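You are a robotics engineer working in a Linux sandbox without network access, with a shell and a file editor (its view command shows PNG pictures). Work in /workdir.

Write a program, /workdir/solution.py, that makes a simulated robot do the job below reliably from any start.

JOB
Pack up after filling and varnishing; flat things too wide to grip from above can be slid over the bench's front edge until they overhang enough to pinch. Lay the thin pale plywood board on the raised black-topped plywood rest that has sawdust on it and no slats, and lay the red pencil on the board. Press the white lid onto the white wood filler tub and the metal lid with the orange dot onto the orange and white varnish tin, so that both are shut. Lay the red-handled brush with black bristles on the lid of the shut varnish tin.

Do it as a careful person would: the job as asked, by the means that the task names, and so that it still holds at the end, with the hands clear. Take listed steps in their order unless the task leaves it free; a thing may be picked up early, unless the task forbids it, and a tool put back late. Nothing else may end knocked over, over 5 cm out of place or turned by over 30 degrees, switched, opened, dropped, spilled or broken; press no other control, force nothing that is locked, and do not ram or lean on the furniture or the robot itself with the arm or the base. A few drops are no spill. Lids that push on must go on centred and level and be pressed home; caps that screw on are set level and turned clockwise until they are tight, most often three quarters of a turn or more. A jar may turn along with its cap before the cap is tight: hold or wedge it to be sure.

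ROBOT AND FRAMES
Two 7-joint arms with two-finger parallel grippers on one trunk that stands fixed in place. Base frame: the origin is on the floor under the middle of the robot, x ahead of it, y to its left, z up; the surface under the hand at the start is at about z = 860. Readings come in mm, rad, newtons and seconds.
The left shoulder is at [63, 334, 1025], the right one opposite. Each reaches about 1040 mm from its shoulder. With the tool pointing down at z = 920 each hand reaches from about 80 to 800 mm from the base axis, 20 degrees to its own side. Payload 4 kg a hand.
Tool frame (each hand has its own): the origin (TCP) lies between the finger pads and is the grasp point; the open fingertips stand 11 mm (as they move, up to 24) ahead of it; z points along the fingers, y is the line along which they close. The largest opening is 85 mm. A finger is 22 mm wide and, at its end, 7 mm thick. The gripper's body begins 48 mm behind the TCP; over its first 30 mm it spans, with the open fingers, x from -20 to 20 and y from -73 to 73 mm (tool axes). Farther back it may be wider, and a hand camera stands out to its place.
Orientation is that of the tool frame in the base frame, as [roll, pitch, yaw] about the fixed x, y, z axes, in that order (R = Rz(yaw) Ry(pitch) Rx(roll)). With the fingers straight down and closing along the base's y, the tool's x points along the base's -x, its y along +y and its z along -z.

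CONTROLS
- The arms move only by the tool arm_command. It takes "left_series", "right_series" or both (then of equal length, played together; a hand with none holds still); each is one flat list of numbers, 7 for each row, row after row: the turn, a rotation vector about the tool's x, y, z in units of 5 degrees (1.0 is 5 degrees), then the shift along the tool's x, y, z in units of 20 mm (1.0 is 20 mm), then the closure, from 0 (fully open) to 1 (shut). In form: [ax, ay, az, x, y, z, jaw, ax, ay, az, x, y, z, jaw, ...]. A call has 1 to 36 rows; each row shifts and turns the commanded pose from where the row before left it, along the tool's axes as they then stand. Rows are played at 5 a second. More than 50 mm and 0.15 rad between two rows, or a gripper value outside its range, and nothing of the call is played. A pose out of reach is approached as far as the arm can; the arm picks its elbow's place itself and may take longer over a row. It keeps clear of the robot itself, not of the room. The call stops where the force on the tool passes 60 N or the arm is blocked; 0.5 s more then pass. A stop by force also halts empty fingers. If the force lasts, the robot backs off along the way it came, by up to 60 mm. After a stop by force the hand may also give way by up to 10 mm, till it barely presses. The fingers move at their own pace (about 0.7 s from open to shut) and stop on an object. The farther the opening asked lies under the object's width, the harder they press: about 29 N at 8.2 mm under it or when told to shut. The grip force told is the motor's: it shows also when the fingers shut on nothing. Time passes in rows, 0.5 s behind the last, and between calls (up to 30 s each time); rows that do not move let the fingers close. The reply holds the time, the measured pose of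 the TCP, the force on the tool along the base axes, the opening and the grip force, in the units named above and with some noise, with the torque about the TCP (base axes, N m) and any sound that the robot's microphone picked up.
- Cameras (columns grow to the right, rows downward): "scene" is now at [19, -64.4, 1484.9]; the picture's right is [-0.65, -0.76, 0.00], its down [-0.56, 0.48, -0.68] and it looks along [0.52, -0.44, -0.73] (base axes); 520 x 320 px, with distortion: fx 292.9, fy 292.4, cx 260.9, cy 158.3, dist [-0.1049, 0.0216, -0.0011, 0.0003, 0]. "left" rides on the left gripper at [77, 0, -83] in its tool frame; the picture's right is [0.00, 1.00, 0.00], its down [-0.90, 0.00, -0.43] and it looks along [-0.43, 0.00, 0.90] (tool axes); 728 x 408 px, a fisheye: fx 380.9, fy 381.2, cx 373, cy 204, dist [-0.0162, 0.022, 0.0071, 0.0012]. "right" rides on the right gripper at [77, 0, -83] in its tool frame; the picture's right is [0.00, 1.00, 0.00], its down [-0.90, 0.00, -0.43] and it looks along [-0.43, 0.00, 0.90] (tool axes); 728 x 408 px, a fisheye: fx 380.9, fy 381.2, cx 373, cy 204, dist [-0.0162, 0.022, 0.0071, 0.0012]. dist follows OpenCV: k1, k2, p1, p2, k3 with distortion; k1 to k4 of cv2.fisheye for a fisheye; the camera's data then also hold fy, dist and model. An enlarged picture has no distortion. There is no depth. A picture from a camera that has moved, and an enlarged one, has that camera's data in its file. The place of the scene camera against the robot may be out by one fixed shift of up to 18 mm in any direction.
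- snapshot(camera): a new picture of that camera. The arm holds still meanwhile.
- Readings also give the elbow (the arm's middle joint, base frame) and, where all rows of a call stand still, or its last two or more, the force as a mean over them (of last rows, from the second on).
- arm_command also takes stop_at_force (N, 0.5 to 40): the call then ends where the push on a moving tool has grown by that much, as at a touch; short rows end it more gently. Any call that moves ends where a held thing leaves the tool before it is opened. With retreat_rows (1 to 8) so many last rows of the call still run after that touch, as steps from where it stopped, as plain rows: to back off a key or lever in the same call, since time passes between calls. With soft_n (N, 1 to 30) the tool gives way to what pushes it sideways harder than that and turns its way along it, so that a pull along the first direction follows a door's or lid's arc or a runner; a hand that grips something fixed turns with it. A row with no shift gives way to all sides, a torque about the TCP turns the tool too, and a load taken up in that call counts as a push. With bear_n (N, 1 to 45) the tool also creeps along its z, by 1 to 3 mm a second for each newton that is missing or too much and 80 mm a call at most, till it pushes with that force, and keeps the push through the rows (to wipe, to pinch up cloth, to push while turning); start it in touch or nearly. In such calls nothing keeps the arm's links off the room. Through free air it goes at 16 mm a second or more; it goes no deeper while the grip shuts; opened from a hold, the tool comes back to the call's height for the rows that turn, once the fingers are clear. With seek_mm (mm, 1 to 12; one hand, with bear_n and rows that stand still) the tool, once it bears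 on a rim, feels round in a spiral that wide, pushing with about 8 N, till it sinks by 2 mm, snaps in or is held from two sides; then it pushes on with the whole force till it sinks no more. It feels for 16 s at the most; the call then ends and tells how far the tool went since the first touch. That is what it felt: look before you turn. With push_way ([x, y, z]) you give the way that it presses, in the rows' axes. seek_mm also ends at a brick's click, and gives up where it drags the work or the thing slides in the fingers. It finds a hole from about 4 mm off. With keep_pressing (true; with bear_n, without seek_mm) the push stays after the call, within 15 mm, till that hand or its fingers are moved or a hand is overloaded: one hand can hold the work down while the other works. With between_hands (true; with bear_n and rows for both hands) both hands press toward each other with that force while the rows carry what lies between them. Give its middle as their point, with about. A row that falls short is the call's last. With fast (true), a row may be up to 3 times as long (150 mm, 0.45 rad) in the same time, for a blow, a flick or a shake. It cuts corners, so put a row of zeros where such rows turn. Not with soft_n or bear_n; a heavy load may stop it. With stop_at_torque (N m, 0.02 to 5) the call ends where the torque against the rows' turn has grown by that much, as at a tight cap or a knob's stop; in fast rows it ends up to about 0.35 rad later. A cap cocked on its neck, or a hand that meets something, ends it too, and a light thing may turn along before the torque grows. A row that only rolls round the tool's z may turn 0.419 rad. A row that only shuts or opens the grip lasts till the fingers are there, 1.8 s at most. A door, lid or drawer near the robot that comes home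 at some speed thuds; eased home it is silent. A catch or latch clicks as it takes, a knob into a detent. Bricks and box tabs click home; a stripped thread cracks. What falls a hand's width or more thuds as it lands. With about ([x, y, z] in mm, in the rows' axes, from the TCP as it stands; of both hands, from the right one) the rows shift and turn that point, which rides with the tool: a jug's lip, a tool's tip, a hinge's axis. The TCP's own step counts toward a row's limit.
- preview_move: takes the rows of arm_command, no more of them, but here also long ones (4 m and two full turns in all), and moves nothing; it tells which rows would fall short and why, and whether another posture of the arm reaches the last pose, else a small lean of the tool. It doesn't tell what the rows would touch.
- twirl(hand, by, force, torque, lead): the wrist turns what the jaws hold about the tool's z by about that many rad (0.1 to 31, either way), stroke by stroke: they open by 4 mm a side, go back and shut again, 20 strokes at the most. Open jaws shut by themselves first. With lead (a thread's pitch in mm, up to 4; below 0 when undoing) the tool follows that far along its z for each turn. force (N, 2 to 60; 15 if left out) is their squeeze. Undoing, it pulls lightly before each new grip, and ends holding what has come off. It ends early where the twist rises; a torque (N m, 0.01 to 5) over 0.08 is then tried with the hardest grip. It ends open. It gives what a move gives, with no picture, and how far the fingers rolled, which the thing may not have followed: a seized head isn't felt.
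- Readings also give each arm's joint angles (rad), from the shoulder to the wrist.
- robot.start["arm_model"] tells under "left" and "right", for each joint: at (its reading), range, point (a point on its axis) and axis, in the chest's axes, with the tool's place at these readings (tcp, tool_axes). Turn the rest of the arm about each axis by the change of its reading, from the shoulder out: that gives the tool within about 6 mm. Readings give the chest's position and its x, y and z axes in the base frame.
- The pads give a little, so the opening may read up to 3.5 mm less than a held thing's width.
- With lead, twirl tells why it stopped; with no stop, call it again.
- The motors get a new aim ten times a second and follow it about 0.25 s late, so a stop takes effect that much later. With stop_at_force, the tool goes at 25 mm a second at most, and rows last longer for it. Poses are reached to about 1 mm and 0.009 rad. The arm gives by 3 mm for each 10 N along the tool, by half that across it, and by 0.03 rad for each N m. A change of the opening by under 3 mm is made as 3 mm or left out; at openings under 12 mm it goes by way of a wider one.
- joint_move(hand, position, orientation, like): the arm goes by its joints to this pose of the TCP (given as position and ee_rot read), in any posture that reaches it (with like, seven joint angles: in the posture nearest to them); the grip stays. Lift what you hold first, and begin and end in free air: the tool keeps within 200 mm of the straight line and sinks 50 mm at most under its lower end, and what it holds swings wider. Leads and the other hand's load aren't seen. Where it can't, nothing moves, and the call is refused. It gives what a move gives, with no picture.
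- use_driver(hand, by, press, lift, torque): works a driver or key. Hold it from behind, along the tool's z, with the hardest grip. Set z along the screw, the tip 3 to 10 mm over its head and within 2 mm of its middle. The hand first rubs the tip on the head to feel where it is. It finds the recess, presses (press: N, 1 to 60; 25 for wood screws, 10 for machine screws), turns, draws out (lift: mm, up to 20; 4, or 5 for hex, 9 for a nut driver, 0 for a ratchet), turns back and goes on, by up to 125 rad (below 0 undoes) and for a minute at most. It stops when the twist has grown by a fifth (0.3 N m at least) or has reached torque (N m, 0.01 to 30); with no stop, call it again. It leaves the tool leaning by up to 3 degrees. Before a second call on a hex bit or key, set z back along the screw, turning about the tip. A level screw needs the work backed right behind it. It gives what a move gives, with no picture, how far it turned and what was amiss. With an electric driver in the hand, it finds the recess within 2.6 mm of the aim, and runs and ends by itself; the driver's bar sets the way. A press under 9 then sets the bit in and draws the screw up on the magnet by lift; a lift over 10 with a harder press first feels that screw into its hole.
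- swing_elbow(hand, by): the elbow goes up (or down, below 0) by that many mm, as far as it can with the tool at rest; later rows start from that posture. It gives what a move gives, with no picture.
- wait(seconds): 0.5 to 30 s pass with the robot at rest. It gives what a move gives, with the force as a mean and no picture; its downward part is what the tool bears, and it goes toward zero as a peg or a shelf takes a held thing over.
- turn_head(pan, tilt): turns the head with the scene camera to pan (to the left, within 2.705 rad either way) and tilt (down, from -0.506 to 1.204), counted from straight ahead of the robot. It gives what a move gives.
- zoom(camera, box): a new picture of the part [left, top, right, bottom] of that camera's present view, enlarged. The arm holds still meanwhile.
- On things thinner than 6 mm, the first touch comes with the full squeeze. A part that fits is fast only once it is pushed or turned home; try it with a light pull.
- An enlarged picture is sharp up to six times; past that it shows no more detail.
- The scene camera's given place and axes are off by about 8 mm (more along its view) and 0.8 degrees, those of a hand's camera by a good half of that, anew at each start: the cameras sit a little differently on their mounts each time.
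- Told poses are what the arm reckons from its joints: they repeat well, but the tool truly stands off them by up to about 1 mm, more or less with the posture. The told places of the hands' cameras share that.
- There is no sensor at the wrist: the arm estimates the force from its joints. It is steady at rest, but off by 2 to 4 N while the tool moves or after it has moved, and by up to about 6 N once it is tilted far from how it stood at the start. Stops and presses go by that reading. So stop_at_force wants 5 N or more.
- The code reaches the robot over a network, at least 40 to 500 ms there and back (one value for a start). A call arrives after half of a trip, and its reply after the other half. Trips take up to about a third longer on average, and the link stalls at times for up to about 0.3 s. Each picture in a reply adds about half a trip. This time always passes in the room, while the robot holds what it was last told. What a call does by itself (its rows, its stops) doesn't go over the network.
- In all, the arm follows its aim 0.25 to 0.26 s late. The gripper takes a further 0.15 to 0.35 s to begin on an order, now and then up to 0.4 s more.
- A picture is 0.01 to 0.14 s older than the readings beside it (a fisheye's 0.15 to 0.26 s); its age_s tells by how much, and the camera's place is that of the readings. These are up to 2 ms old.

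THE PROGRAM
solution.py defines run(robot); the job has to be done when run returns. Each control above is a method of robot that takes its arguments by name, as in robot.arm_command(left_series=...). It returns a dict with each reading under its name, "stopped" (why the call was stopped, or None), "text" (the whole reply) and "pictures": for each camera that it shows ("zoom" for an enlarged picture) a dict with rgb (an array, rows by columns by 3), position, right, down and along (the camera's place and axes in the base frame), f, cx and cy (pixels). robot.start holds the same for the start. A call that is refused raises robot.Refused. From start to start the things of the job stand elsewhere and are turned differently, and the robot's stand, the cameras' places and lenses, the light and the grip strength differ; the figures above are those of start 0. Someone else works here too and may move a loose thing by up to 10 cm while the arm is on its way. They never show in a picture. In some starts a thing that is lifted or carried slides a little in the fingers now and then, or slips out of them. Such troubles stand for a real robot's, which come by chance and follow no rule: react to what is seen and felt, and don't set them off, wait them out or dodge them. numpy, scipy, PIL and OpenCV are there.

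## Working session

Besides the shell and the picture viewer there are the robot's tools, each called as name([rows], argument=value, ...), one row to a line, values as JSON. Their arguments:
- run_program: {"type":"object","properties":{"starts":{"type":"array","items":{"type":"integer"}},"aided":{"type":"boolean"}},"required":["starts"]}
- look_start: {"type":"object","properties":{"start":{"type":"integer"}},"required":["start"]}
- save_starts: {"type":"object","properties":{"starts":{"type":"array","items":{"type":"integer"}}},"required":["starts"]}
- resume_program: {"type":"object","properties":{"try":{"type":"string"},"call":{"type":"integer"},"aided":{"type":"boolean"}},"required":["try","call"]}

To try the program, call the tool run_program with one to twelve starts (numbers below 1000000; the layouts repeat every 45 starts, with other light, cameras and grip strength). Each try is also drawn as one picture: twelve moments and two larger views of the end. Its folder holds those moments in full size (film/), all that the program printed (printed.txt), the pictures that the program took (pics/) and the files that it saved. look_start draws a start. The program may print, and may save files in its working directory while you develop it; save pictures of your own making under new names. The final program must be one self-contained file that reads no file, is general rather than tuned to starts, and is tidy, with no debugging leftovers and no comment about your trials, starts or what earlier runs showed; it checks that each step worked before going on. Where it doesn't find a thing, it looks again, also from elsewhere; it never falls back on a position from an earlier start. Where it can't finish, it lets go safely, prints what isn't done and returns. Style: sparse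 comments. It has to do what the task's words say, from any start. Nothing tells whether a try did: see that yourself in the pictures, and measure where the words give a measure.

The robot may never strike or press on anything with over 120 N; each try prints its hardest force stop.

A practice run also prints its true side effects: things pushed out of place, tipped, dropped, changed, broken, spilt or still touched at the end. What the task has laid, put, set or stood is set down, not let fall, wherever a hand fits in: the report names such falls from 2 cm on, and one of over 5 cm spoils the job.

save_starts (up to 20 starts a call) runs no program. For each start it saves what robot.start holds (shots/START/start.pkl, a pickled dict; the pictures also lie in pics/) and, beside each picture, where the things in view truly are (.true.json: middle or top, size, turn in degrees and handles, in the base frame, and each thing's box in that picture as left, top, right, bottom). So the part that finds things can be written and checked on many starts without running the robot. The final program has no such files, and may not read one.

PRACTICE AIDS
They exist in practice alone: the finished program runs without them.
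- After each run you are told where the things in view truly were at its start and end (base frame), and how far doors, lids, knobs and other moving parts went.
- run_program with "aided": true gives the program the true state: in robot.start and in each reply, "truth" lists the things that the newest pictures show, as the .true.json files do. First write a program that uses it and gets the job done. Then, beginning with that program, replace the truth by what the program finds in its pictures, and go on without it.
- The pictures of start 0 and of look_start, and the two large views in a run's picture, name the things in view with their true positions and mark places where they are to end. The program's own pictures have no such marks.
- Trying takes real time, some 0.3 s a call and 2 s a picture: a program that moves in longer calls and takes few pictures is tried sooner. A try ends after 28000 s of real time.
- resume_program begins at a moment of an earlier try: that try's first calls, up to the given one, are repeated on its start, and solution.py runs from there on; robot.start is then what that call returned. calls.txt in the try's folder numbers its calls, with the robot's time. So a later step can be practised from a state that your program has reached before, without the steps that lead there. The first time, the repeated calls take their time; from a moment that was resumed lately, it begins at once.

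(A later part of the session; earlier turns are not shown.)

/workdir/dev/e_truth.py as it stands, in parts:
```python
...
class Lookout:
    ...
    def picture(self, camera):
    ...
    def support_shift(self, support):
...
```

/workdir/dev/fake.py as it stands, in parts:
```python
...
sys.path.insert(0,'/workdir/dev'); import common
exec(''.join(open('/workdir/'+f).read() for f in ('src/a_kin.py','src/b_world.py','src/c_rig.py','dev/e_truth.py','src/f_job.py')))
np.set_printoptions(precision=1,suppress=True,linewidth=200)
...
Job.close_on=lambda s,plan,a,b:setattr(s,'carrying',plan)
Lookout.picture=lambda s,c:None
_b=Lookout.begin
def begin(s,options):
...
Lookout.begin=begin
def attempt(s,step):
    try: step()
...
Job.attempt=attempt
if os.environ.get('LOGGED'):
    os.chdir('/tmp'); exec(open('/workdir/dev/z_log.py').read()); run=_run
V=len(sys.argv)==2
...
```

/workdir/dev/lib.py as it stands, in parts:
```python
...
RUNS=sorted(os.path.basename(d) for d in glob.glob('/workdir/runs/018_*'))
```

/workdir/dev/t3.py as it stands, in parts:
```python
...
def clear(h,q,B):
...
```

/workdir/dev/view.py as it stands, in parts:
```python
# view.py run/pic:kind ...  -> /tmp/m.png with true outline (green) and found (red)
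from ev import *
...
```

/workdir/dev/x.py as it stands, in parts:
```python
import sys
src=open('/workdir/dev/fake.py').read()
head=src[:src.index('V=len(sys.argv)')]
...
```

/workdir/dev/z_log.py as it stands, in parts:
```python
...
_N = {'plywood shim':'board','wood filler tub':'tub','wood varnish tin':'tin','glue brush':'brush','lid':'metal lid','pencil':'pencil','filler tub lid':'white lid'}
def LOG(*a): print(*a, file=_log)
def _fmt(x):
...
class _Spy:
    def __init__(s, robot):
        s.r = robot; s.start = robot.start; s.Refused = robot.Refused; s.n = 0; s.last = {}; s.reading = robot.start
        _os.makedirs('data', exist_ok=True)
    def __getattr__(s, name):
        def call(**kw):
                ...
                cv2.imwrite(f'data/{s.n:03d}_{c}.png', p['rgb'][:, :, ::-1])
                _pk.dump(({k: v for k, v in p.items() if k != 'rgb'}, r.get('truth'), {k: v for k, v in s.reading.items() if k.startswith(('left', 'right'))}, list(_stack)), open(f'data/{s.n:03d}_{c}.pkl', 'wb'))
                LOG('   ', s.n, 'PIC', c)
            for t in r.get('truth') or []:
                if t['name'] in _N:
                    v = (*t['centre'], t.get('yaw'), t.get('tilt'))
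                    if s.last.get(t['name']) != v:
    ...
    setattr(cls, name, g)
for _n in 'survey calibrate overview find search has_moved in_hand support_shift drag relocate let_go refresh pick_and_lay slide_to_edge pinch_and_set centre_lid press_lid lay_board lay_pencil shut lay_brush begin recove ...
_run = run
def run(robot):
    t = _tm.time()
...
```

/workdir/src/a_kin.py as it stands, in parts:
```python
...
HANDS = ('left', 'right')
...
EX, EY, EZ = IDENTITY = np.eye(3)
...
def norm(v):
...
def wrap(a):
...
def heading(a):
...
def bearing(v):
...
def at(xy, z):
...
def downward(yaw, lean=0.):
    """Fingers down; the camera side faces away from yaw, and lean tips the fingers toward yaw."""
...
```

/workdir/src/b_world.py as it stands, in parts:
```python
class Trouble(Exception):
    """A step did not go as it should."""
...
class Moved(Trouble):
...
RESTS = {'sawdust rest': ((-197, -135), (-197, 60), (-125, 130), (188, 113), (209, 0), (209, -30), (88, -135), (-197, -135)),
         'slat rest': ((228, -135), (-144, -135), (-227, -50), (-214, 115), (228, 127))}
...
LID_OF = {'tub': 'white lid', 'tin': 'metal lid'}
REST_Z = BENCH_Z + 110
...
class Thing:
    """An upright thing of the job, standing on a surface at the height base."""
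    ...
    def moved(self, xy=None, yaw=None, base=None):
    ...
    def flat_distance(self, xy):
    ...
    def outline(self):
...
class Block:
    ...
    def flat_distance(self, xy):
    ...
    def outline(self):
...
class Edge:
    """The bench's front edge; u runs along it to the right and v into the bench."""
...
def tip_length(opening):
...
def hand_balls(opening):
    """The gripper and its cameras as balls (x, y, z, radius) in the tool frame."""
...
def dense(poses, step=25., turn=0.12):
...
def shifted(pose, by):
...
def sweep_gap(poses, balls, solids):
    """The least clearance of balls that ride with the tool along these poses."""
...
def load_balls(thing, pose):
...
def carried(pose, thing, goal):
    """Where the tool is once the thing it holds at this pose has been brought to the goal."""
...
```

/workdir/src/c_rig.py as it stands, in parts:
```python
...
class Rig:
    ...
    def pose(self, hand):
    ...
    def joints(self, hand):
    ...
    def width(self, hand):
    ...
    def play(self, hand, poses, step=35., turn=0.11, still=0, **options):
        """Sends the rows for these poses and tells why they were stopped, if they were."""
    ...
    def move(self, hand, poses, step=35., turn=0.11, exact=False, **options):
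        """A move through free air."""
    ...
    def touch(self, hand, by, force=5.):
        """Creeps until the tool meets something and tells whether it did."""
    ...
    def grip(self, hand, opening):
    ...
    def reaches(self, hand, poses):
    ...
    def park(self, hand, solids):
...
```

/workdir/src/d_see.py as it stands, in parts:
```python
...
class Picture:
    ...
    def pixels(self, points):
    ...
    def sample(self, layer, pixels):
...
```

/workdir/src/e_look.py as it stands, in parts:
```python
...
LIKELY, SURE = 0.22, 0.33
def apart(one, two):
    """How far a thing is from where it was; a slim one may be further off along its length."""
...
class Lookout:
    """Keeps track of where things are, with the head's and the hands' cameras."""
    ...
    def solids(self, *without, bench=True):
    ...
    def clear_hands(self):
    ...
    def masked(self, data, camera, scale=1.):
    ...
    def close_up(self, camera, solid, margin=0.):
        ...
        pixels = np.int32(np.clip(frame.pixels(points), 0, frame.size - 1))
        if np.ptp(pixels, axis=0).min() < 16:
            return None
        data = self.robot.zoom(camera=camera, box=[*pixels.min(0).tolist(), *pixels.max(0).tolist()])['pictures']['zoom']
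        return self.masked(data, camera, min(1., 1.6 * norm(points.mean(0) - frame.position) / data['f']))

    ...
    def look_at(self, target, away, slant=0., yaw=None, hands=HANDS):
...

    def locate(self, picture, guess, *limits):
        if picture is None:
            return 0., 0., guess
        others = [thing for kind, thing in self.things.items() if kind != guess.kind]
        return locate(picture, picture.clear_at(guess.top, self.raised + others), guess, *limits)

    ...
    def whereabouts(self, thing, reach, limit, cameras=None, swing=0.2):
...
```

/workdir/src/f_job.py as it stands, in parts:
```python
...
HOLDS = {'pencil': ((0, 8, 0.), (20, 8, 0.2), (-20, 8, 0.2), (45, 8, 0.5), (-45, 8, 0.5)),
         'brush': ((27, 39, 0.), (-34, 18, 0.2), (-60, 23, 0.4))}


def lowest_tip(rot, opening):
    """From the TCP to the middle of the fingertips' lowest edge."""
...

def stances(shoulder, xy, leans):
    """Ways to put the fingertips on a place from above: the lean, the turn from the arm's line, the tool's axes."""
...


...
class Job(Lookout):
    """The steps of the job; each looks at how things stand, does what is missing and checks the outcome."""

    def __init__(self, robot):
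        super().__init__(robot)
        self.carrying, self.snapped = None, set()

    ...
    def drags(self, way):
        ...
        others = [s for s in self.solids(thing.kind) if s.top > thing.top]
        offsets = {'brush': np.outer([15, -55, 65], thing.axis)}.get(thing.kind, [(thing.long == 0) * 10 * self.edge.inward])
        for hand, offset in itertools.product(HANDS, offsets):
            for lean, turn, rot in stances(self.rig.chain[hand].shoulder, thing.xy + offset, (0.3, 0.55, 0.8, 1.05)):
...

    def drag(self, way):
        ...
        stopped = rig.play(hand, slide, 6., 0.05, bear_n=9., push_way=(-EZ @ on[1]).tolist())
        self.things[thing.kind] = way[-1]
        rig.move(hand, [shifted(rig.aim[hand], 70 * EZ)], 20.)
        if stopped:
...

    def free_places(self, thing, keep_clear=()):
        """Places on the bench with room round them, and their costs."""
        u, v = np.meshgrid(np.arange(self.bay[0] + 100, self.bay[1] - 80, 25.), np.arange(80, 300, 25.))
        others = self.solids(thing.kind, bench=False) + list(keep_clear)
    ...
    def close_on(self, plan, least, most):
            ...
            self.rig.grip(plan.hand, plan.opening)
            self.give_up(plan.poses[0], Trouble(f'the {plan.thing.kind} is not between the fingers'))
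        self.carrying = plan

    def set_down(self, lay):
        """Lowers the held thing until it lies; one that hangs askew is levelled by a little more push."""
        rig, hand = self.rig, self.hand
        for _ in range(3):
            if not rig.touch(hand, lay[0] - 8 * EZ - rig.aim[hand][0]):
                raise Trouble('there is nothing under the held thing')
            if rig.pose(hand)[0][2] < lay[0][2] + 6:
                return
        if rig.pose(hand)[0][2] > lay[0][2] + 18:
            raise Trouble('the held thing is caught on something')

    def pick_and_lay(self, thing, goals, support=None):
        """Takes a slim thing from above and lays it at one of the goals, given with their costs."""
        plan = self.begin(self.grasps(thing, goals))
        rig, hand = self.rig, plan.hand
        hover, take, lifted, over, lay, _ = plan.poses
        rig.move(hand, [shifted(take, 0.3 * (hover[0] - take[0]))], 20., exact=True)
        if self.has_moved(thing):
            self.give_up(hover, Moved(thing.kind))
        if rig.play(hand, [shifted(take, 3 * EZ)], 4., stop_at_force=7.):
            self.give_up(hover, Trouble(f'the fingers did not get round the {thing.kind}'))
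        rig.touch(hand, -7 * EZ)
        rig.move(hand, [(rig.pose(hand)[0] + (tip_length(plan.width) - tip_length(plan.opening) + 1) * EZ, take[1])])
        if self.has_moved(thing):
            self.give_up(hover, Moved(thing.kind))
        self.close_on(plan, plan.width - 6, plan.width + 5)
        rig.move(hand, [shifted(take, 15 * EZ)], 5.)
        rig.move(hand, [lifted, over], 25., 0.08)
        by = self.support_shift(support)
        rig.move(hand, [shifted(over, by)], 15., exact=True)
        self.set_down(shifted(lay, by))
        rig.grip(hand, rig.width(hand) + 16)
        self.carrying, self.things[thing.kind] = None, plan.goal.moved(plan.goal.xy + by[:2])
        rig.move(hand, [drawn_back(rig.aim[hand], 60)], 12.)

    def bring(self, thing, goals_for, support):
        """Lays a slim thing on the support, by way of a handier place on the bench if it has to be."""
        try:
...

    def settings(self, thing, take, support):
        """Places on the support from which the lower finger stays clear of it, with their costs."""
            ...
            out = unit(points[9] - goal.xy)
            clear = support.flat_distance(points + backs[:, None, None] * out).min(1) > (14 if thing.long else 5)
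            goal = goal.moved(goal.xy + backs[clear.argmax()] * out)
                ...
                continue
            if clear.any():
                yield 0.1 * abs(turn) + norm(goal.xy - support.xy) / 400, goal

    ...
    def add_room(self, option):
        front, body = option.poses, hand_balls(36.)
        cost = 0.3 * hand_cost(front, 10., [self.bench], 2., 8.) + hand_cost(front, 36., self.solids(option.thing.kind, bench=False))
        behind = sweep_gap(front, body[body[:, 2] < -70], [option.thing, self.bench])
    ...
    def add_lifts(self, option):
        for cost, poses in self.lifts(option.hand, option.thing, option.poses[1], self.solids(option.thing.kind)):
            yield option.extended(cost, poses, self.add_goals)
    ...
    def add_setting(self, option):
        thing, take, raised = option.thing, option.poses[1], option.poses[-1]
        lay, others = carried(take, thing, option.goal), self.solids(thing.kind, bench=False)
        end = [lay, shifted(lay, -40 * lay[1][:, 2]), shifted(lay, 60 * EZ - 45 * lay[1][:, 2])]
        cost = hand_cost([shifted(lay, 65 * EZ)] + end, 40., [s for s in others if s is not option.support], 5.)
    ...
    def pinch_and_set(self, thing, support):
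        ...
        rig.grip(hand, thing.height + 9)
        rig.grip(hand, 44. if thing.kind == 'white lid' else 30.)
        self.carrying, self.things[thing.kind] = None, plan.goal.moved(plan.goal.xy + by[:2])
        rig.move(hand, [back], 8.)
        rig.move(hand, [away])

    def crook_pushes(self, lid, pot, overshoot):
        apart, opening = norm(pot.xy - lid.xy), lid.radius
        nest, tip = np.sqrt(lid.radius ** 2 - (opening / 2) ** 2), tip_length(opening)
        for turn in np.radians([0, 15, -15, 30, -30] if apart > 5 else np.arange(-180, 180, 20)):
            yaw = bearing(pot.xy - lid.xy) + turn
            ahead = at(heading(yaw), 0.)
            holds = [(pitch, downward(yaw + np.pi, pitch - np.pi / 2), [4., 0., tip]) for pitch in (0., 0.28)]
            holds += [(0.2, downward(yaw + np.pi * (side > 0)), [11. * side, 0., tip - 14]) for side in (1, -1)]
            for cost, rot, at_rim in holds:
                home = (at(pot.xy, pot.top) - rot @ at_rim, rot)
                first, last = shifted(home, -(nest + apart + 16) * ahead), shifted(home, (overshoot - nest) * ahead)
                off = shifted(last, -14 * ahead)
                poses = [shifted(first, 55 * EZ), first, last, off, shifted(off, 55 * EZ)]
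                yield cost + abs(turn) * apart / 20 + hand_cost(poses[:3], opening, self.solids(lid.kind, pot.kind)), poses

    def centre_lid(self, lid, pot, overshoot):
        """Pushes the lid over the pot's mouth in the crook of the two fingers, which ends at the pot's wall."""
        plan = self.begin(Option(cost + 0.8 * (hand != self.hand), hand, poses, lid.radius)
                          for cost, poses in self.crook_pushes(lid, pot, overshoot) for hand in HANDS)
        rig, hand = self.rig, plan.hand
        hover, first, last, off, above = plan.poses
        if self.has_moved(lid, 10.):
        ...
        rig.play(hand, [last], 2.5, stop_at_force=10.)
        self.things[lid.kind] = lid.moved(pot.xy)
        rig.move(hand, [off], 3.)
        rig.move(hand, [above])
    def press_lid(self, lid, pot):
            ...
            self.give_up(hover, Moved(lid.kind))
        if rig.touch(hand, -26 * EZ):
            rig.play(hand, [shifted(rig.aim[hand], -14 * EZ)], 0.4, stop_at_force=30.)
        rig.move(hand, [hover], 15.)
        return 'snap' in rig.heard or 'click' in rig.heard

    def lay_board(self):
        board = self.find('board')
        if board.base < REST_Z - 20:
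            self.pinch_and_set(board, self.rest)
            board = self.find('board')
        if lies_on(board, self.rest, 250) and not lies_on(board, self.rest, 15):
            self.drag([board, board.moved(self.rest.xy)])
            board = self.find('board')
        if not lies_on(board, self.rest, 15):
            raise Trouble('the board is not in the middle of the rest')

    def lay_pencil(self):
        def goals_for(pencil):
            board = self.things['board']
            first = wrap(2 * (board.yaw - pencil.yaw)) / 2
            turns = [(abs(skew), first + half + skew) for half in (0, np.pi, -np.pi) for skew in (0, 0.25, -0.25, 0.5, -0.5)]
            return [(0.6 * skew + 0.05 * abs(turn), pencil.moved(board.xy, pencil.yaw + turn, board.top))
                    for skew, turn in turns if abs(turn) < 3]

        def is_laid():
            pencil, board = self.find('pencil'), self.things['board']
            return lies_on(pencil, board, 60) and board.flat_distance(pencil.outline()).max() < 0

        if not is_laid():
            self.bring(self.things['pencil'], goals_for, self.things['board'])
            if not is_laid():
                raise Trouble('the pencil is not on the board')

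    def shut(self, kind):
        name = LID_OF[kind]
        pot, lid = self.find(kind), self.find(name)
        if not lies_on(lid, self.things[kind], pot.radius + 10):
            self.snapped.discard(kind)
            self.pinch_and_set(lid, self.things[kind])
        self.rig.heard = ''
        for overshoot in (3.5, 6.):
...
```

```bash
cd /workdir && cp src/f_job.py dev/f_job_old.py && python - <<'EOF'
s=open('src/f_job.py').read()
def rep(a,b,n=1):
    global s
    assert s.count(a)>=1,a
    if n: assert s.count(a)==n,(a,s.count(a))
    s=s.replace(a,b)
rep("""(-60, 23, 0.4))}
""","""(-60, 23, 0.4))}
# How far a centred lid sinks over its pot's rim.
SKIRT = {'white lid': 5., 'metal lid': 0.}
""")
rep("self.carrying, self.snapped = None, set()","self.carrying = None")
rep("""        offsets = {'brush': np.outer([15, -55, 65], thing.axis)}.get(thing.kind, [(thing.long == 0) * 10 * self.edge.inward])
        for hand, offset in itertools.product(HANDS, offsets):""","""        offsets = {'brush': np.outer([15, -55, 65], thing.axis), 'board': np.outer([0, 110, -110], thing.axis)}
        for hand, offset in itertools.product(HANDS, offsets.get(thing.kind, [(thing.long == 0) * 10 * self.edge.inward])):""")
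rep("        self.things[thing.kind] = way[-1]\n","        self.expect(way[-1])\n")
rep("""            self.give_up(plan.poses[0], Trouble(f'the {plan.thing.kind} is not between the fingers'))
        self.carrying = plan
""","""            self.give_up(plan.poses[0], Trouble(f'the {plan.thing.kind} is not between the fingers'))
        self.carrying = plan
        self.expect(plan.thing)

    def take_aim(self, plan, over, lay, support):
        \"\"\"Brings the load over its goal, allowing for a slide in the fingers and for a support that was moved.\"\"\"
        rig, goal = self.rig, plan.goal
        self.expect(goal.moved(base=goal.base + over[0][2] - lay[0][2]))
        held = self.whereabouts(self.things[goal.kind], 30. + goal.long / 4, 5., swing=0.6) or self.things[goal.kind]
        slid, now = held is not self.things[goal.kind], support
        self.expect(held)
        if isinstance(support, Thing):
            now = self.whereabouts(support, 16., 5.) or self.whereabouts(support, 120., 5., swing=0.6)
            if not now:
                self.expect(support)
                raise Moved(support.kind)
            self.remember(now)
        if slid or now is not support:
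            goals = [(0., goal.moved(goal.xy + (now.xy - support.xy if support else 0)))]
            if goal.kind in PINCH:
                goals = [(cost + abs(place.yaw - held.yaw), place) for cost, place in self.settings(held, over, now, 2.)]
            others = self.solids(goal.kind, bench=False) + rig.body
            for _, goal in sorted(goals, key=lambda entry: entry[0]):
                lay = carried(over, held, goal)
                way = [over, (at(lay[0], over[0][2]), lay[1]), lay]
                room = min(sweep_gap(way, hand_balls(rig.width(plan.hand)), [s for s in others if s.flat_distance(goal.xy) > 0]),
                           sweep_gap(way[:2], load_balls(held, over), others))
                if room > 4 and rig.reaches(plan.hand, way[1:]):
                    over = way[1]
                    break
            else:
                raise Trouble(f'the {goal.kind} cannot be set down as it is held')
        rig.move(plan.hand, [over], 15., 0.06, exact=True)
        return lay, goal

    def release(self, opening, place):
        self.rig.grip(self.hand, opening)
        self.carrying = None
        self.expect(place)
""")
rep("""        by = self.support_shift(support)
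        rig.move(hand, [shifted(over, by)], 15., exact=True)
        self.set_down(shifted(lay, by))
        rig.grip(hand, rig.width(hand) + 16)
        self.carrying, self.things[thing.kind] = None, plan.goal.moved(plan.goal.xy + by[:2])
""","""        lay, goal = self.take_aim(plan, over, lay, support)
        self.set_down(lay)
        self.release(rig.width(hand) + 16, goal)
""")
rep("def settings(self, thing, take, support):","def settings(self, thing, take, support, gap=5.):")
rep("> (14 if thing.long else 5)","> gap + 9 * (thing.long > 0)")
rep("            if clear.any():\n","            if clear.any() and support.flat_distance(goal.xy) < -5:\n")
rep("self.lifts(option.hand, option.thing, option.poses[1], self.solids(option.thing.kind)):","self.lifts(option.hand, option.thing, option.poses[1], self.solids(option.thing.kind) + self.rig.body):")
rep("hand_cost(front, 36., self.solids(option.thing.kind, bench=False))","hand_cost(front, 36., self.solids(option.thing.kind, bench=False) + self.rig.body)")
rep("lay, others = carried(take, thing, option.goal), self.solids(thing.kind, bench=False)","lay, others = carried(take, thing, option.goal), self.solids(thing.kind, bench=False) + self.rig.body")
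rep("""        by = self.support_shift(support)
        over, lay, back, away = (shifted(pose, by) for pose in plan.poses[6:10])
        rig.move(hand, [over], 20., exact=True)
""","""        lay, goal = self.take_aim(plan, *plan.poses[6:8], support)
""")
rep("""        rig.grip(hand, 44. if thing.kind == 'white lid' else 30.)
        self.carrying, self.things[thing.kind] = None, plan.goal.moved(plan.goal.xy + by[:2])
        rig.move(hand, [back], 8.)
        rig.move(hand, [away])
""","""        self.release(44. if thing.kind == 'white lid' else 30., goal)
        rig.move(hand, way_out(lay)[:1], 8.)
        rig.move(hand, way_out(lay)[1:])
""")
rep("end = [lay, shifted(lay, -40 * lay[1][:, 2]), shifted(lay, 60 * EZ - 45 * lay[1][:, 2])]","end = [lay] + way_out(lay)")
rep("""def stances(""","""def way_out(pose):
    return [shifted(pose, -40 * pose[1][:, 2]), shifted(pose, 60 * EZ - 45 * pose[1][:, 2])]


def stances(""")
i,j=s.index("    def crook_pushes"),s.index("    def centre_lid")
s=s[:i]+'''    def crook_pushes(self, lid, pot, overshoot):
        offset, opening = norm(pot.xy - lid.xy), lid.radius
        nest, tip = np.sqrt(lid.radius ** 2 - (opening / 2) ** 2), tip_length(opening)
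        for turn in np.radians(np.arange(-176, 180, 11 if offset > 8 else 22)):
            # Friction lets the crook make up for only a small part of an offset to the side.
            left_over = offset * np.interp(abs(turn), [0.32, 1.3], [0, 1])
            if left_over > 3:
                continue
            yaw = bearing(pot.xy - lid.xy) + turn
            ahead = at(heading(yaw), 0.)
            holds = [(pitch, downward(yaw + np.pi, pitch - np.pi / 2), [4., 0., tip]) for pitch in (0., 0.28)]
            holds += [(0.2, downward(yaw + np.pi * (side > 0)), [11. * side, 0., tip - 14]) for side in (1, -1)]
            for cost, rot, at_rim in holds:
                home = (at(pot.xy, pot.top) - rot @ at_rim, rot)
                first, last = shifted(home, -(nest + offset + 16) * ahead), shifted(home, (overshoot - nest) * ahead)
                off = shifted(last, -14 * ahead)
                poses = [shifted(first, 55 * EZ), first, last, off, shifted(off, 55 * EZ)]
                cost += abs(np.sin(turn)) * offset / 20 + left_over / 4
                yield cost + hand_cost(poses[:3], opening, self.solids(lid.kind, pot.kind)), poses

'''+s[j:]
rep("        self.things[lid.kind] = lid.moved(pot.xy)\n","        self.expect(lid.moved(pot.xy, base=pot.top - SKIRT[lid.kind]))\n")
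i,j=s.index("        if rig.touch(hand, -26 * EZ):\n            rig.play(hand, [shifted(rig.aim[hand], -14"),len(s)
s=s[:i]+'''        if rig.touch(hand, -26 * EZ):
            rig.play(hand, [shifted(rig.aim[hand], -14 * EZ)], 0.4, stop_at_force=30.)
            rig.play(hand, [], still=8, bear_n=28., push_way=(-EZ @ hover[1]).tolist())
        rig.move(hand, [hover], 15.)
        return 'snap' in rig.heard or 'click' in rig.heard

    def lay_board(self):
        board = self.find('board')
        if board.base < REST_Z - 20:
            self.pinch_and_set(board, self.rest)
            board = self.find('board')
        if lies_on(board, self.rest, 250) and not lies_on(board, self.rest, 15):
            self.drag([board, board.moved(self.rest.xy)])

    def lay_pencil(self):
        def goals_for(pencil):
            board = self.things['board']
            first = wrap(2 * (board.yaw - pencil.yaw)) / 2
            turns = [(abs(skew), first + half + skew) for half in (0, np.pi, -np.pi) for skew in (0, 0.25, -0.25, 0.5, -0.5)]
            return [(0.6 * skew + 0.05 * abs(turn), pencil.moved(board.xy, pencil.yaw + turn, board.top))
                    for skew, turn in turns if abs(turn) < 3]

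        self.bring(self.find('pencil'), goals_for, self.things['board'])

    def shut(self, kind):
        self.snapped.discard(kind)
        lid, pot, overshoot = self.find(LID_OF[kind]), self.find(kind), 6.
        self.rig.heard = ''
        if not lies_on(lid, pot, pot.radius + 10):
            self.pinch_and_set(lid, pot)
            lid, pot, overshoot = self.things[lid.kind], self.things[kind], 3.5
        try:
            self.centre_lid(lid, pot, overshoot)
        except OutOfReach:
            self.drag([lid, lid.moved(pot.xy)])
        if self.press_lid(self.things[lid.kind], pot):
            self.snapped.add(kind)

    def lay_brush(self):
        def goals_for(brush):
            lid = self.things['metal lid']
            return [(0.05 * abs(turn), brush.moved(lid.xy - 6 * heading(brush.yaw + turn), brush.yaw + turn, lid.top))
                    for turn in np.radians(np.arange(-170, 171, 20))]

        self.bring(self.find('brush'), goals_for, self.things['metal lid'])

    def is_on(self, kind, support, within):
        return kind not in self.unsure and support is not None and lies_on(self.things[kind], support, within)

    def missing(self):
        """The steps that are not done, in their order."""
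        board, pencil, tub, tin, lid = map(self.things.get, ('board', 'pencil', 'tub', 'tin', 'metal lid'))
        steps = [('lay the board on the rest', self.lay_board, self.is_on('board', self.rest, 25)),
                 ('lay the pencil on the board', self.lay_pencil,
                  self.is_on('pencil', board, 60) and board.flat_distance(pencil.outline()).max() < 0),
                 ('shut the filler tub', lambda: self.shut('tub'), 'tub' in self.snapped and self.is_on('white lid', tub, 8)),
                 ('shut the varnish tin', lambda: self.shut('tin'), 'tin' in self.snapped and self.is_on('metal lid', tin, 8)),
                 ('lay the brush on the tin', self.lay_brush, self.is_on('brush', lid, 25))]
        return [(name, step) for name, step, done in steps if not done]

    def let_go(self):
        """Feels back along the way it came with what is still held, and puts that down where it was taken."""
        rig, hand, plan, self.carrying = self.rig, self.hand, self.carrying, None
        if plan and rig.width(hand) > 0.8:
            take = plan.poses[1]
            way = dense([shifted(take, 20 * EZ)] + plan.poses[2:7 if plan.thing.kind in PINCH else 4])
            for rise in (0, 30, 60):
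                here = int(np.argmin([norm(p - rig.pose(hand)[0]) for p, _ in way]))
                back = [(at(rig.aim[hand][0], way[here][0][2]), rig.aim[hand][1])] + way[here::-1]
                if not rig.play(hand, [shifted(pose, rise * EZ) for pose in back], stop_at_force=10.):
                    break
            rig.touch(hand, (take[0][2] - rig.aim[hand][0][2]) * EZ, 7.)
            rig.grip(hand, plan.opening)
            rig.play(hand, [shifted(rig.aim[hand], plan.poses[0][0] - take[0])], 10.)
        elif plan or rig.reading['stopped']:
            rig.grip(hand, max(rig.opening[hand], 20.))

    def work(self):
        """Looks at how things stand and does the first step that is missing, until none is."""
        tries, problem = collections.Counter(), Trouble('it did not come out right')
        while max(tries.values(), default=0) < 8:
            name = 'look'
            try:
                self.refresh()
                if not self.missing():
                    return
                name, step = self.missing()[0]
                step()
            except Trouble as trouble:
                problem = trouble
                self.let_go()
            tries[name] += 1 + 2 * (name == 'look')
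        raise problem


def run(robot):
    job = Job(robot)
    try:
        job.survey()
        job.work()
    except Trouble as problem:
        print(f'Not done: {", ".join(name for name, _ in job.missing())} ({problem}).')
    with contextlib.suppress(Trouble):
        job.clear_hands()
'''
s=s.replace('"""The steps of the job; each looks at how things stand, does what is missing and checks the outcome."""','"""The steps of the job."""')
open('src/f_job.py','w').write(s)

s=open('dev/z_log.py').read()
s=s.replace("s.last = {}; s.reading = robot.start","s.last = {}; s.reading = robot.start; s.T = {_N[t['name']]: t for t in robot.start.get('truth') or [] if t['name'] in _N}")
s=s.replace("                    v = (*t['centre']","                    s.T[_N[t['name']]] = t; v = (*t['centre']")
s=s.replace("r.get('truth'), {k: v","r.get('truth') or [], {k: v")
s=s.replace("                LOG('   ', s.n, 'PIC', c)\n","                s.pic = s.n\n")
s=s.replace("'survey calibrate overview find search has_moved in_hand support_shift drag relocate let_go refresh pick_and_lay slide_to_edge pinch_and_set centre_lid press_lid lay_board lay_pencil shut lay_brush begin recover put_down lid_and_pot'","'survey calibrate_hand calibrate_head find find_under has_moved take_aim drag relocate let_go refresh pick_and_lay slide_to_edge pinch_and_set centre_lid press_lid lay_board lay_pencil shut lay_brush begin'")
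s=s.replace("_run = run\n","""_locate, _masked = Lookout.locate, Lookout.masked
def _masked2(self, data, camera, scale=1.):
    p = _masked(self, data, camera, scale); p.meta = (self.robot.pic, camera, self.errors[camera], scale); return p
def _locate2(self, picture, guess, *limits):
    r = _locate(self, picture, guess, *limits)
    if picture is not None:
        t = self.robot.T.get(guess.kind); e = np.subtract(r[2].middle, t['centre']) if t else None
        if limits[0] < 200 or r[0] > LIKELY: LOG('    SEE', picture.meta[0], picture.meta[1], f'r{limits[0]:.0f}', _fmt(r[2]), f'score {r[0]:.2f} share {r[1]:.2f} off {apart(r[2], guess):.1f} err', e)
        d = lambda x: (x.kind, x.xy, x.yaw, x.base)
        _pk.dump((picture.meta, d(guess), limits[:2], r[:2], d(r[2]), t, [d(x) for x in self.things.values()], list(_stack)), _sights); _sights.flush()
    return r
_sights = open('sights.pkl', 'wb'); Lookout.locate, Lookout.masked = _locate2, _masked2
_survey = Job.survey
def _survey2(self):
    _survey(self); LOG('SURVEY', np.degrees(self.edge.yaw), self.edge.offset, self.rest.xy, self.span, {k: (e[:3], np.degrees(e[3:])) for k, e in self.errors.items()})
Job.survey = _survey2
_run = run
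""")
open('dev/z_log.py','w').write(s)
EOF
cat > dev/build.sh <<'EOF'
cd /workdir; cat src/a_kin.py src/b_world.py src/c_rig.py src/d_see.py src/e_look.py src/f_job.py $1 > solution.py
EOF
cat > dev/e_fake.py <<'EOF'
NAMES=common.NAMES
def _survey(self):
    T={t['name']:t for t in self.robot.start['truth']}
    for t in T.values():
        if t['name'] in NAMES:
            k=NAMES[t['name']]; self.remember(Thing(k,t['centre'],np.radians(t['yaw']+90*(k=='board'))))
    r=T['left plywood rest']; yaw=np.radians(r['yaw']+90); o=np.array(r['top'][:2]); self.edge=Edge(yaw,o@heading(yaw)-135)
    self.rests={k:Thing(k,o+d*self.edge.right,yaw-np.pi/2) for k,d in zip(RESTS,(0,972))}
    class P: open=None
    self.map_rests([P],0)
    for hand,s in zip(HANDS,(1,-1)): self.rig.parking[hand]=np.array([self.rig.chain[hand].sign[0]*(yaw+s*1.5),0.05,0,1.3,0,1.7,0])
locate=lambda p,m,guess,*a:(1.,1.,guess)
def _sight(self,camera,guess,reach,swing):
    who=sys._getframe(2).f_code.co_name
    if who=='take_aim' and reach>=30 and guess.kind in PINCH:
        p=self.masked(self.frames['scene'],'scene'); m=p.sample(p.open,p.pixels(at(guess.outline(),guess.top))).mean()
        ST['log'].append(f'vis{m:.1f}')
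    return 1.,1.,guess
Lookout.survey,Lookout.sight=_survey,_sight
EOF
python - <<'EOF'
s=open('/workdir/dev/fake.py').read()
s=s.replace("'dev/e_truth.py','src/f_job.py'","'src/d_see.py','src/e_look.py','src/f_job.py','dev/e_fake.py'").replace("Lookout.picture=lambda s,c:None\n","")
i,j=s.index("def attempt"),s.index("if os.environ.get('LOGGED')")
s=s[:i]+"def let_go(s): raise Trouble('FAKE STOP '+repr(sys.exc_info()[1]))\nJob.let_go=let_go\n"+s[j:]
open('/workdir/dev/fake.py','w').write(s)
EOF
(python dev/fake.py $(seq 0 2 44) > /tmp/f0.txt 2>&1 & python dev/fake.py $(seq 1 2 44) > /tmp/f1.txt 2>&1; wait); cat /tmp/f0.txt /tmp/f1.txt | sort -n | cut -c1-200
```

```text
           ~~^^^^^^^^^^^
           ~~^^^^^^^^^^^
    run(r); print(n,f"{time.process_time()-t:.0f}s h{ST['hops']}",' '.join(x for x in ST['log'][:30] if V or not (x[:4] in('drag','pres','cent') and float(x[6:9])<0.8)),flush=True)
    run(r); print(n,f"{time.process_time()-t:.0f}s h{ST['hops']}",' '.join(x for x in ST['log'][:30] if V or not (x[:4] in('drag','pres','cent') and float(x[6:9])<0.8)),flush=True)
    try: p=_b(s,options)
    try: p=_b(s,options)
    ~~~^^^
    ~~~^^^
  File "/workdir/dev/fake.py", line 31, in begin
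  File "/workdir/dev/fake.py", line 31, in begin
  File "/workdir/dev/fake.py", line 49, in <module>
  File "/workdir/dev/fake.py", line 49, in <module>
  File "<string>", line 1188, in free_places
  File "<string>", line 1188, in free_places
  File "<string>", line 1307, in pick_and_lay
  File "<string>", line 1307, in pick_and_lay
  File "<string>", line 1330, in bring
  File "<string>", line 1330, in bring
  File "<string>", line 1333, in bring
  File "<string>", line 1333, in bring
  File "<string>", line 1578, in lay_brush
  File "<string>", line 1578, in lay_brush
  File "<string>", line 1621, in work
  File "<string>", line 1621, in work
  File "<string>", line 1633, in run
  File "<string>", line 1633, in run
  File "<string>", line 590, in begin
  File "<string>", line 590, in begin
  File "<string>", line 882, in begin
  File "<string>", line 882, in begin
0 23s h67 reac:r0.6/-10e1 vis0.7 pick:r0.2/0w8 reac:l0.6/-30e4 vis0.7 reac:r2.7/-40e2 vis0.7 cent:r0.9 pick:r0.1/0w39
During handling of the above exception, another exception occurred:
During handling of the above exception, another exception occurred:
OutOfReach: no arm reaches there
OutOfReach: no arm reaches there
Traceback (most recent call last):
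Traceback (most recent call last):
Traceback (most recent call last):
Traceback (most recent call last):
TypeError: 'Block' object is not subscriptable
TypeError: 'Block' object is not subscriptable
1 12s h74 reac:r0.8/-10e1 vis0.9 pick:l0.4/17w8 reac:l0.7/0e1 vis0.8 reac:l0.5/-20e1 vis0.8 pick:r1.6/0w23
2 23s h85 reac:r1.4/-20e-2 vis0.9 pick:r0.3/17w8 reac:r1.0/-40e1 vis0.2 reac:r1.2/-50e1 vis0.0 pick:r0.4/17w18
3 24s h89 reac:r1.5/-20e-2 vis0.9 pick:l0.2/0w8 reac:r0.9/-30e1 vis0.4 reac:r1.0/-50e1 vis0.0 pick:r0.3/17w39
4 26s h80 reac:r0.8/-10e1 vis0.9 pick:l0.7/0w8 reac:l0.5/0e1 vis0.8 reac:l0.9/-30e1 vis0.8 pick:r0.3/17w39
6 17s h78 reac:r0.7/-10e1 vis0.9 pick:l0.8/46w8 reac:l0.4/0e1 vis0.8 reac:l0.6/-20e1 vis0.8 pres:r1.1/72 pick:r0.4/32w39
8 31s h69 reac:r0.9/-20e1 vis0.9 pick:l0.2/17w8 reac:l0.5/0e1 vis0.6 reac:r2.2/-40e2 vis0.0 cent:r1.5 pick:r0.7/32w39
10 14s h79 reac:r0.8/0e1 vis0.9 pick:l0.6/0w8 reac:l0.6/10e1 vis0.7 reac:l0.6/-10e1 vis0.8 pick:r0.3/17w39
12 21s h89 reac:r1.5/-30e-2 vis0.9 pick:r0.2/17w8 reac:r1.2/-40e1 vis0.4 reac:l0.9/-50e1 vis0.8 pick:r0.4/0w39
14 30s h85 reac:r1.5/-20e-2 vis0.9 pick:l0.2/0w8 reac:r1.0/-30e1 vis0.0 reac:r1.5/-50e1 vis0.0 cent:r0.9 pick:r0.1/0w39
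```

```bash
cd /workdir && sed -i 's/np.arange(self.bay\[0\] + 100, self.bay\[1\] - 80, 25.), np.arange(80, 300, 25.)/np.arange(self.span[0] + 100, self.span[1] - 80, 25.), np.arange(80, 400, 25.)/' src/f_job.py && cd dev && cat > t5.py <<'EOF'
from lib import *
T=[]
for run in RUNS:
    for f in sorted(glob.glob(f'/workdir/runs/{run}/data/*.pkl')):
        st=pickle.load(open(f,'rb'))[3]
        if st[-1].startswith('support_shift') and 'lid' in st[-2] and 'pinch' in st[-2]:
            im=cv2.imread(f[:-4]+'.png')[60:408,290:460].copy(); cv2.putText(im,run[9:]+st[-2][14:20],(2,14),0,.5,(0,0,255),1); T.append(im)
T+=[0*T[0]]*(-len(T)%9)
cv2.imwrite('/tmp/m.png',np.vstack([np.hstack(T[i:i+9]) for i in range(0,len(T),9)]))
EOF
python t5.py
```

```text
(no output)
```

View /tmp/m.png

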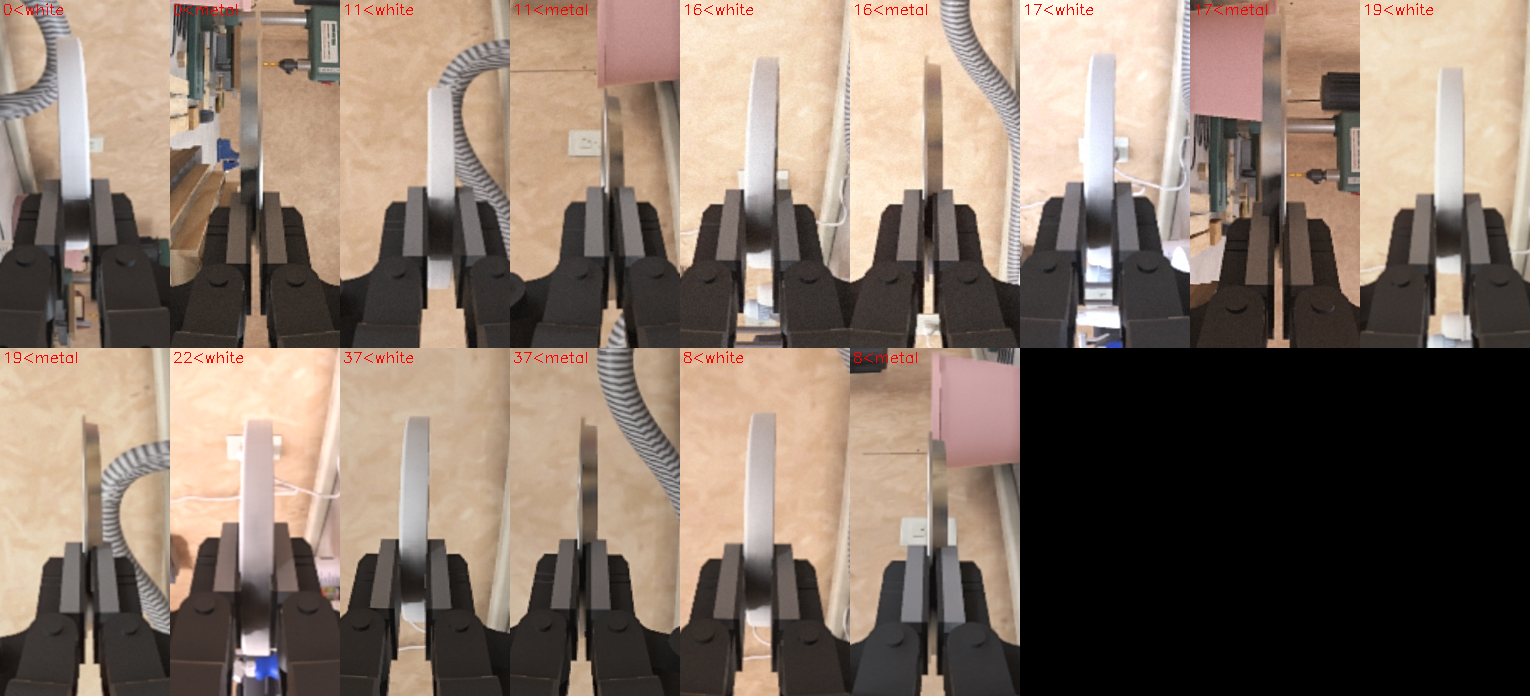

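```bash
cd /workdir && python - <<'EOF'
s=open('src/e_look.py').read()
s=s.replace('''        if np.ptp(pixels, axis=0).min() < 16:
            return None
''','''        if np.ptp(pixels, axis=0).min() < 16:
            return None
''')
s=s.replace('''        if picture is None:
            return 0., 0., guess
''','''        if picture is None or picture.position[2] < guess.top + 30:
            return 0., 0., guess
''')
s=s.replace('''    def locate(self, picture, guess, *limits):''','''    def onlooker(self, thing):
        """A camera with a free view of what the hand holds: the head's, or else the other hand's."""
        rig, hand, frame = self.rig, self.hand, self.masked(self.frames['scene'], 'scene')
        if frame.sample(frame.open, frame.pixels(at(thing.outline(), thing.top))).mean() > 0.55:
            return 'scene'
        other, parking, rig.parking[hand] = HANDS[hand == 'left'], rig.parking[hand], rig.joints(hand)
        with contextlib.suppress(Trouble):
            self.look_at(thing.middle, 380., 0.55, hands=[other])
        rig.parking[hand], self.hand = parking, hand
        return other

    def locate(self, picture, guess, *limits):''')
open('src/e_look.py','w').write(s)
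s=open('src/f_job.py').read()
a=s.index("        self.expect(goal.moved(base=goal.base + over"); b=s.index("        if slid or now is not support:")
s=s[:a]+'''        planned, now = goal.moved(base=goal.base + over[0][2] - lay[0][2]), support
        self.expect(planned)
        cameras = plan.hand, self.onlooker(planned) if goal.kind in PINCH else 'scene'
        held = self.whereabouts(planned, 30. + goal.long / 4, 5., cameras, 0.6) or planned
        self.expect(held)
        if isinstance(support, Thing):
            now = self.whereabouts(support, 16., 5., cameras) or self.whereabouts(support, 120., 5., cameras, 0.6)
            self.expect(now or support)
        rig.park(HANDS[plan.hand == 'left'], self.solids())
        if support and not now:
            raise Moved(support.kind)
'''+s[b:].replace("if slid or now is not support:","if held is not planned or now is not support:")
open('src/f_job.py','w').write(s)
s=open('dev/e_fake.py').read()
a=s.index("    who="); b=s.index("    return 1.,1.,guess")
open('dev/e_fake.py','w').write(s[:a]+s[b:])
EOF
(python dev/fake.py $(seq 0 2 44) > /tmp/f0.txt 2>&1 & python dev/fake.py $(seq 1 2 44) > /tmp/f1.txt 2>&1; wait); cat /tmp/f0.txt /tmp/f1.txt | sort -n | cut -c1-200
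```

```text
0 28s h69 reac:r0.6/-10e1 pick:r0.2/0w8 reac:l0.6/-30e4 reac:r2.7/-40e2 cent:r0.9 pick:r0.1/0w39
1 15s h77 reac:r0.8/-10e1 pick:l0.4/17w8 reac:l0.7/0e1 reac:l0.5/-20e1 pick:r1.6/0w23
2 27s h108 reac:r1.4/-20e-2 pick:r0.3/17w8 reac:r1.1/-40e1 reac:r1.2/-50e1 pick:r0.4/17w18
3 27s h104 reac:r1.5/-20e-2 pick:l0.2/0w8 reac:r0.9/-30e1 reac:r1.0/-50e1 pick:r0.3/17w39
4 25s h82 reac:r0.8/-10e1 pick:l0.7/0w8 reac:l0.5/0e1 reac:l0.9/-30e1 pick:r0.3/17w39
5 43s h90 reac:r1.0/40e4 pick:l0.5/17w8 reac:l0.5/10e1 reac:l0.4/10e1 PICK_! PICK_! drag:l1.0/46 pick:l0.3/17w39
6 16s h80 reac:r0.7/-10e1 pick:l0.8/46w8 reac:l0.4/0e1 reac:l0.6/-20e1 pres:r1.1/72 pick:r0.4/32w39
7 25s h122 reac:r1.4/-20e-2 pick:l0.4/17w8 reac:r1.1/-30e1 reac:r1.0/-50e1 pick:r0.7/17w23
8 32s h71 reac:r0.9/-20e1 pick:l0.2/17w8 reac:l0.5/0e1 reac:r2.2/-40e2 LOOK_! cent:r1.5 pick:r0.7/32w39
9 19s h83 reac:r0.7/0e1 pick:l1.1/32w8 reac:l0.5/10e1 reac:l0.6/-10e1 pres:r1.1/72 pick:r0.5/46w39
10 16s h81 reac:r0.8/0e1 pick:l0.6/0w8 reac:l0.6/10e1 reac:l0.6/-10e1 pick:r0.3/17w39
11 31s h123 reac:r1.4/-20e-2 pick:l0.6/17w8 reac:r1.1/-30e1 reac:r2.4/-50e1 cent:r1.0 pick:r0.7/0w23
12 23s h92 reac:r1.5/-30e-2 pick:r0.2/17w8 reac:r1.1/-50e1 reac:l0.9/-50e1 pick:r0.3/0w39
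13 32s h76 reac:r0.7/-10e1 pick:l0.3/17w8 reac:l0.6/0e1 reac:r1.7/-40e2 LOOK_! cent:r1.0 pick:r0.3/17w39
14 28s h96 reac:r1.5/-20e-2 pick:l0.2/0w8 reac:r1.0/-30e1 reac:r1.5/-50e1 cent:r0.9 pick:r0.1/0w39
15 20s h119 reac:r1.3/-20e-2 pick:l0.2/17w8 reac:r1.1/-30e1 reac:r1.0/-50e1 pick:l2.3/46w23
16 18s h67 reac:r0.6/0e1 pick:l0.3/17w8 reac:l0.5/10e1 reac:l0.3/-10e1 PICK_! pick:r2.6/32w39 pick:r0.3/32w39
17 36s h75 reac:r0.5/0e1 pick:l0.9/46w8 reac:l0.5/10e1 reac:r1.9/-40e2 look:l1.1 cent:r0.9 PICK_! PICK_! pick:r0.4/32w39
18 19s h89 reac:r0.7/-10e1 pick:r0.7/32w8 reac:l0.6/0e1 reac:l0.6/-20e1 pres:r1.1/72 pick:r0.4/32w39
19 20s h80 reac:r0.7/-10e1 pick:l0.5/17w8 reac:l0.4/0e1 reac:l0.6/-20e1 PICK_! PICK_! drag:r1.5/32 pick:r0.3/17w39
20 21s h76 reac:r1.0/-10e1 pick:l0.4/32w8 reac:l0.6/0e1 reac:r1.9/-40e2 LOOK_! pick:r0.3/32w39
21 29s h119 reac:r1.4/-20e-2 pick:l0.4/0w8 reac:r1.1/-30e1 reac:l1.0/-50e1 pick:r0.3/0w39
22 70s h118 reac:r1.9/-10e-2 pick:l0.3/0w8 reac:r1.7/-40e1 reac:r1.3/-50e1 PICK_! PICK_! drag:r1.3/0 pick:r0.1/0w39
23 24s h68 reac:r0.6/0e1 pick:l0.9/46w8 reac:l0.5/10e1 reac:l0.3/-10e1 pres:r1.2/72 PICK_! PICK_! drag:r1.0/17 pick:r0.4/32w39
24 25s h104 reac:r1.4/-20e-2 pick:l0.1/0w8 reac:r0.9/-30e1 reac:r1.0/-50e1 pick:r0.1/0w39
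25 27s h109 reac:r1.6/-10e-2 pick:l0.6/32w8 reac:r1.2/-30e1 reac:r1.7/-40e1 cent:r0.9 pick:r0.3/0w39
26 15s h88 reac:r0.7/-10e1 pick:l0.3/0w8 reac:l0.6/0e1 reac:l0.6/-20e1 pick:r0.3/17w39
27 24s h110 reac:r1.4/-20e-2 pick:l1.0/32w8 reac:r1.1/-30e1 reac:l1.3/-50e1 pick:r0.4/17w39
28 23s h119 reac:r1.4/-20e-2 pick:l0.3/0w8 reac:r1.1/-30e1 reac:r1.2/-50e1 pick:r0.3/17w39
29 28s h103 reac:r1.6/-20e-2 pick:l0.2/0w8 reac:r1.0/-30e1 reac:r1.0/-50e1 pick:r0.1/0w39
30 29s h117 reac:r1.2/-20e-2 pick:r0.7/32w8 reac:r1.0/-40e1 reac:l1.5/-30e1 pick:r0.6/17w18
31 29s h101 reac:r1.3/-20e-2 pick:r0.3/17w8 reac:r1.0/-40e1 reac:l1.4/-50e1 pres:r1.1/29 pick:r0.3/17w39
32 13s h90 reac:r0.9/-10e1 pick:l0.4/32w8 reac:l0.6/0e1 reac:l0.6/-20e1 pick:r0.4/17w39
33 14s h79 reac:r0.6/-10e1 pick:l0.3/17w8 reac:l0.4/0e1 reac:l0.6/-20e1 pick:r2.0/46w39
34 24s h87 reac:r1.0/-10e1 pick:r0.7/32w8 reac:l0.6/0e1 reac:r1.4/-50e2 pick:r1.1/32w23
35 28s h116 reac:r1.4/-20e-2 pick:l0.2/0w8 reac:r1.1/-30e1 reac:l2.4/-20e1 pres:r1.2/72 pick:r0.2/17w39
36 29s h93 reac:r0.9/0e1 pick:l0.6/32w8 reac:l0.7/10e1 reac:l0.6/-10e1 PICK_! PICK_! drag:l0.9/17 pick:r0.4/17w39
37 15s h90 pick:r0.6/0w8 reac:r0.8/-10e1 pick:l0.3/17w8 reac:l0.5/0e1 reac:l0.6/-20e1 pick:r1.3/32w18
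38 14s h74 reac:r0.7/-10e1 pick:l0.4/32w8 reac:l0.4/-10e1 reac:l0.6/-30e2 pick:r0.4/17w18
39 27s h71 reac:r0.7/-10e1 pick:l0.9/46w8 reac:l0.4/0e1 reac:r1.1/50e2 pick:r1.0/46w23
40 17s h72 reac:r0.7/-10e1 pick:l0.6/46w8 reac:l0.4/0e1 reac:r0.7/-40e1 pick:r0.5/46w39
41 30s h101 reac:r1.3/-20e-2 pick:r0.3/17w8 reac:r0.9/-40e1 reac:l1.5/-60e1 pick:r0.4/17w39
42 22s h95 reac:r1.4/-20e-2 pick:l0.4/0w8 reac:r1.1/-30e1 reac:r1.0/-50e1 pick:r0.4/17w39
43 24s h119 reac:r1.4/-20e-2 pick:l0.3/17w8 reac:r1.0/-30e1 reac:r1.1/-50e1 pick:r0.3/17w39
44 23s h69 reac:r0.6/0e1 pick:r0.1/0w8 reac:l0.7/-40e4 drag:r0.8/32 reac:r3.1/-50e3 cent:r1.1 pick:r0.1/0w39
```

```bash
cd /workdir && sh dev/build.sh dev/z_log.py && python -m pyflakes solution.py 2>&1 | head; python -c "compile(open('solution.py').read(),'s','exec')"
```

```text
python3.13: No module named pyflakes
```

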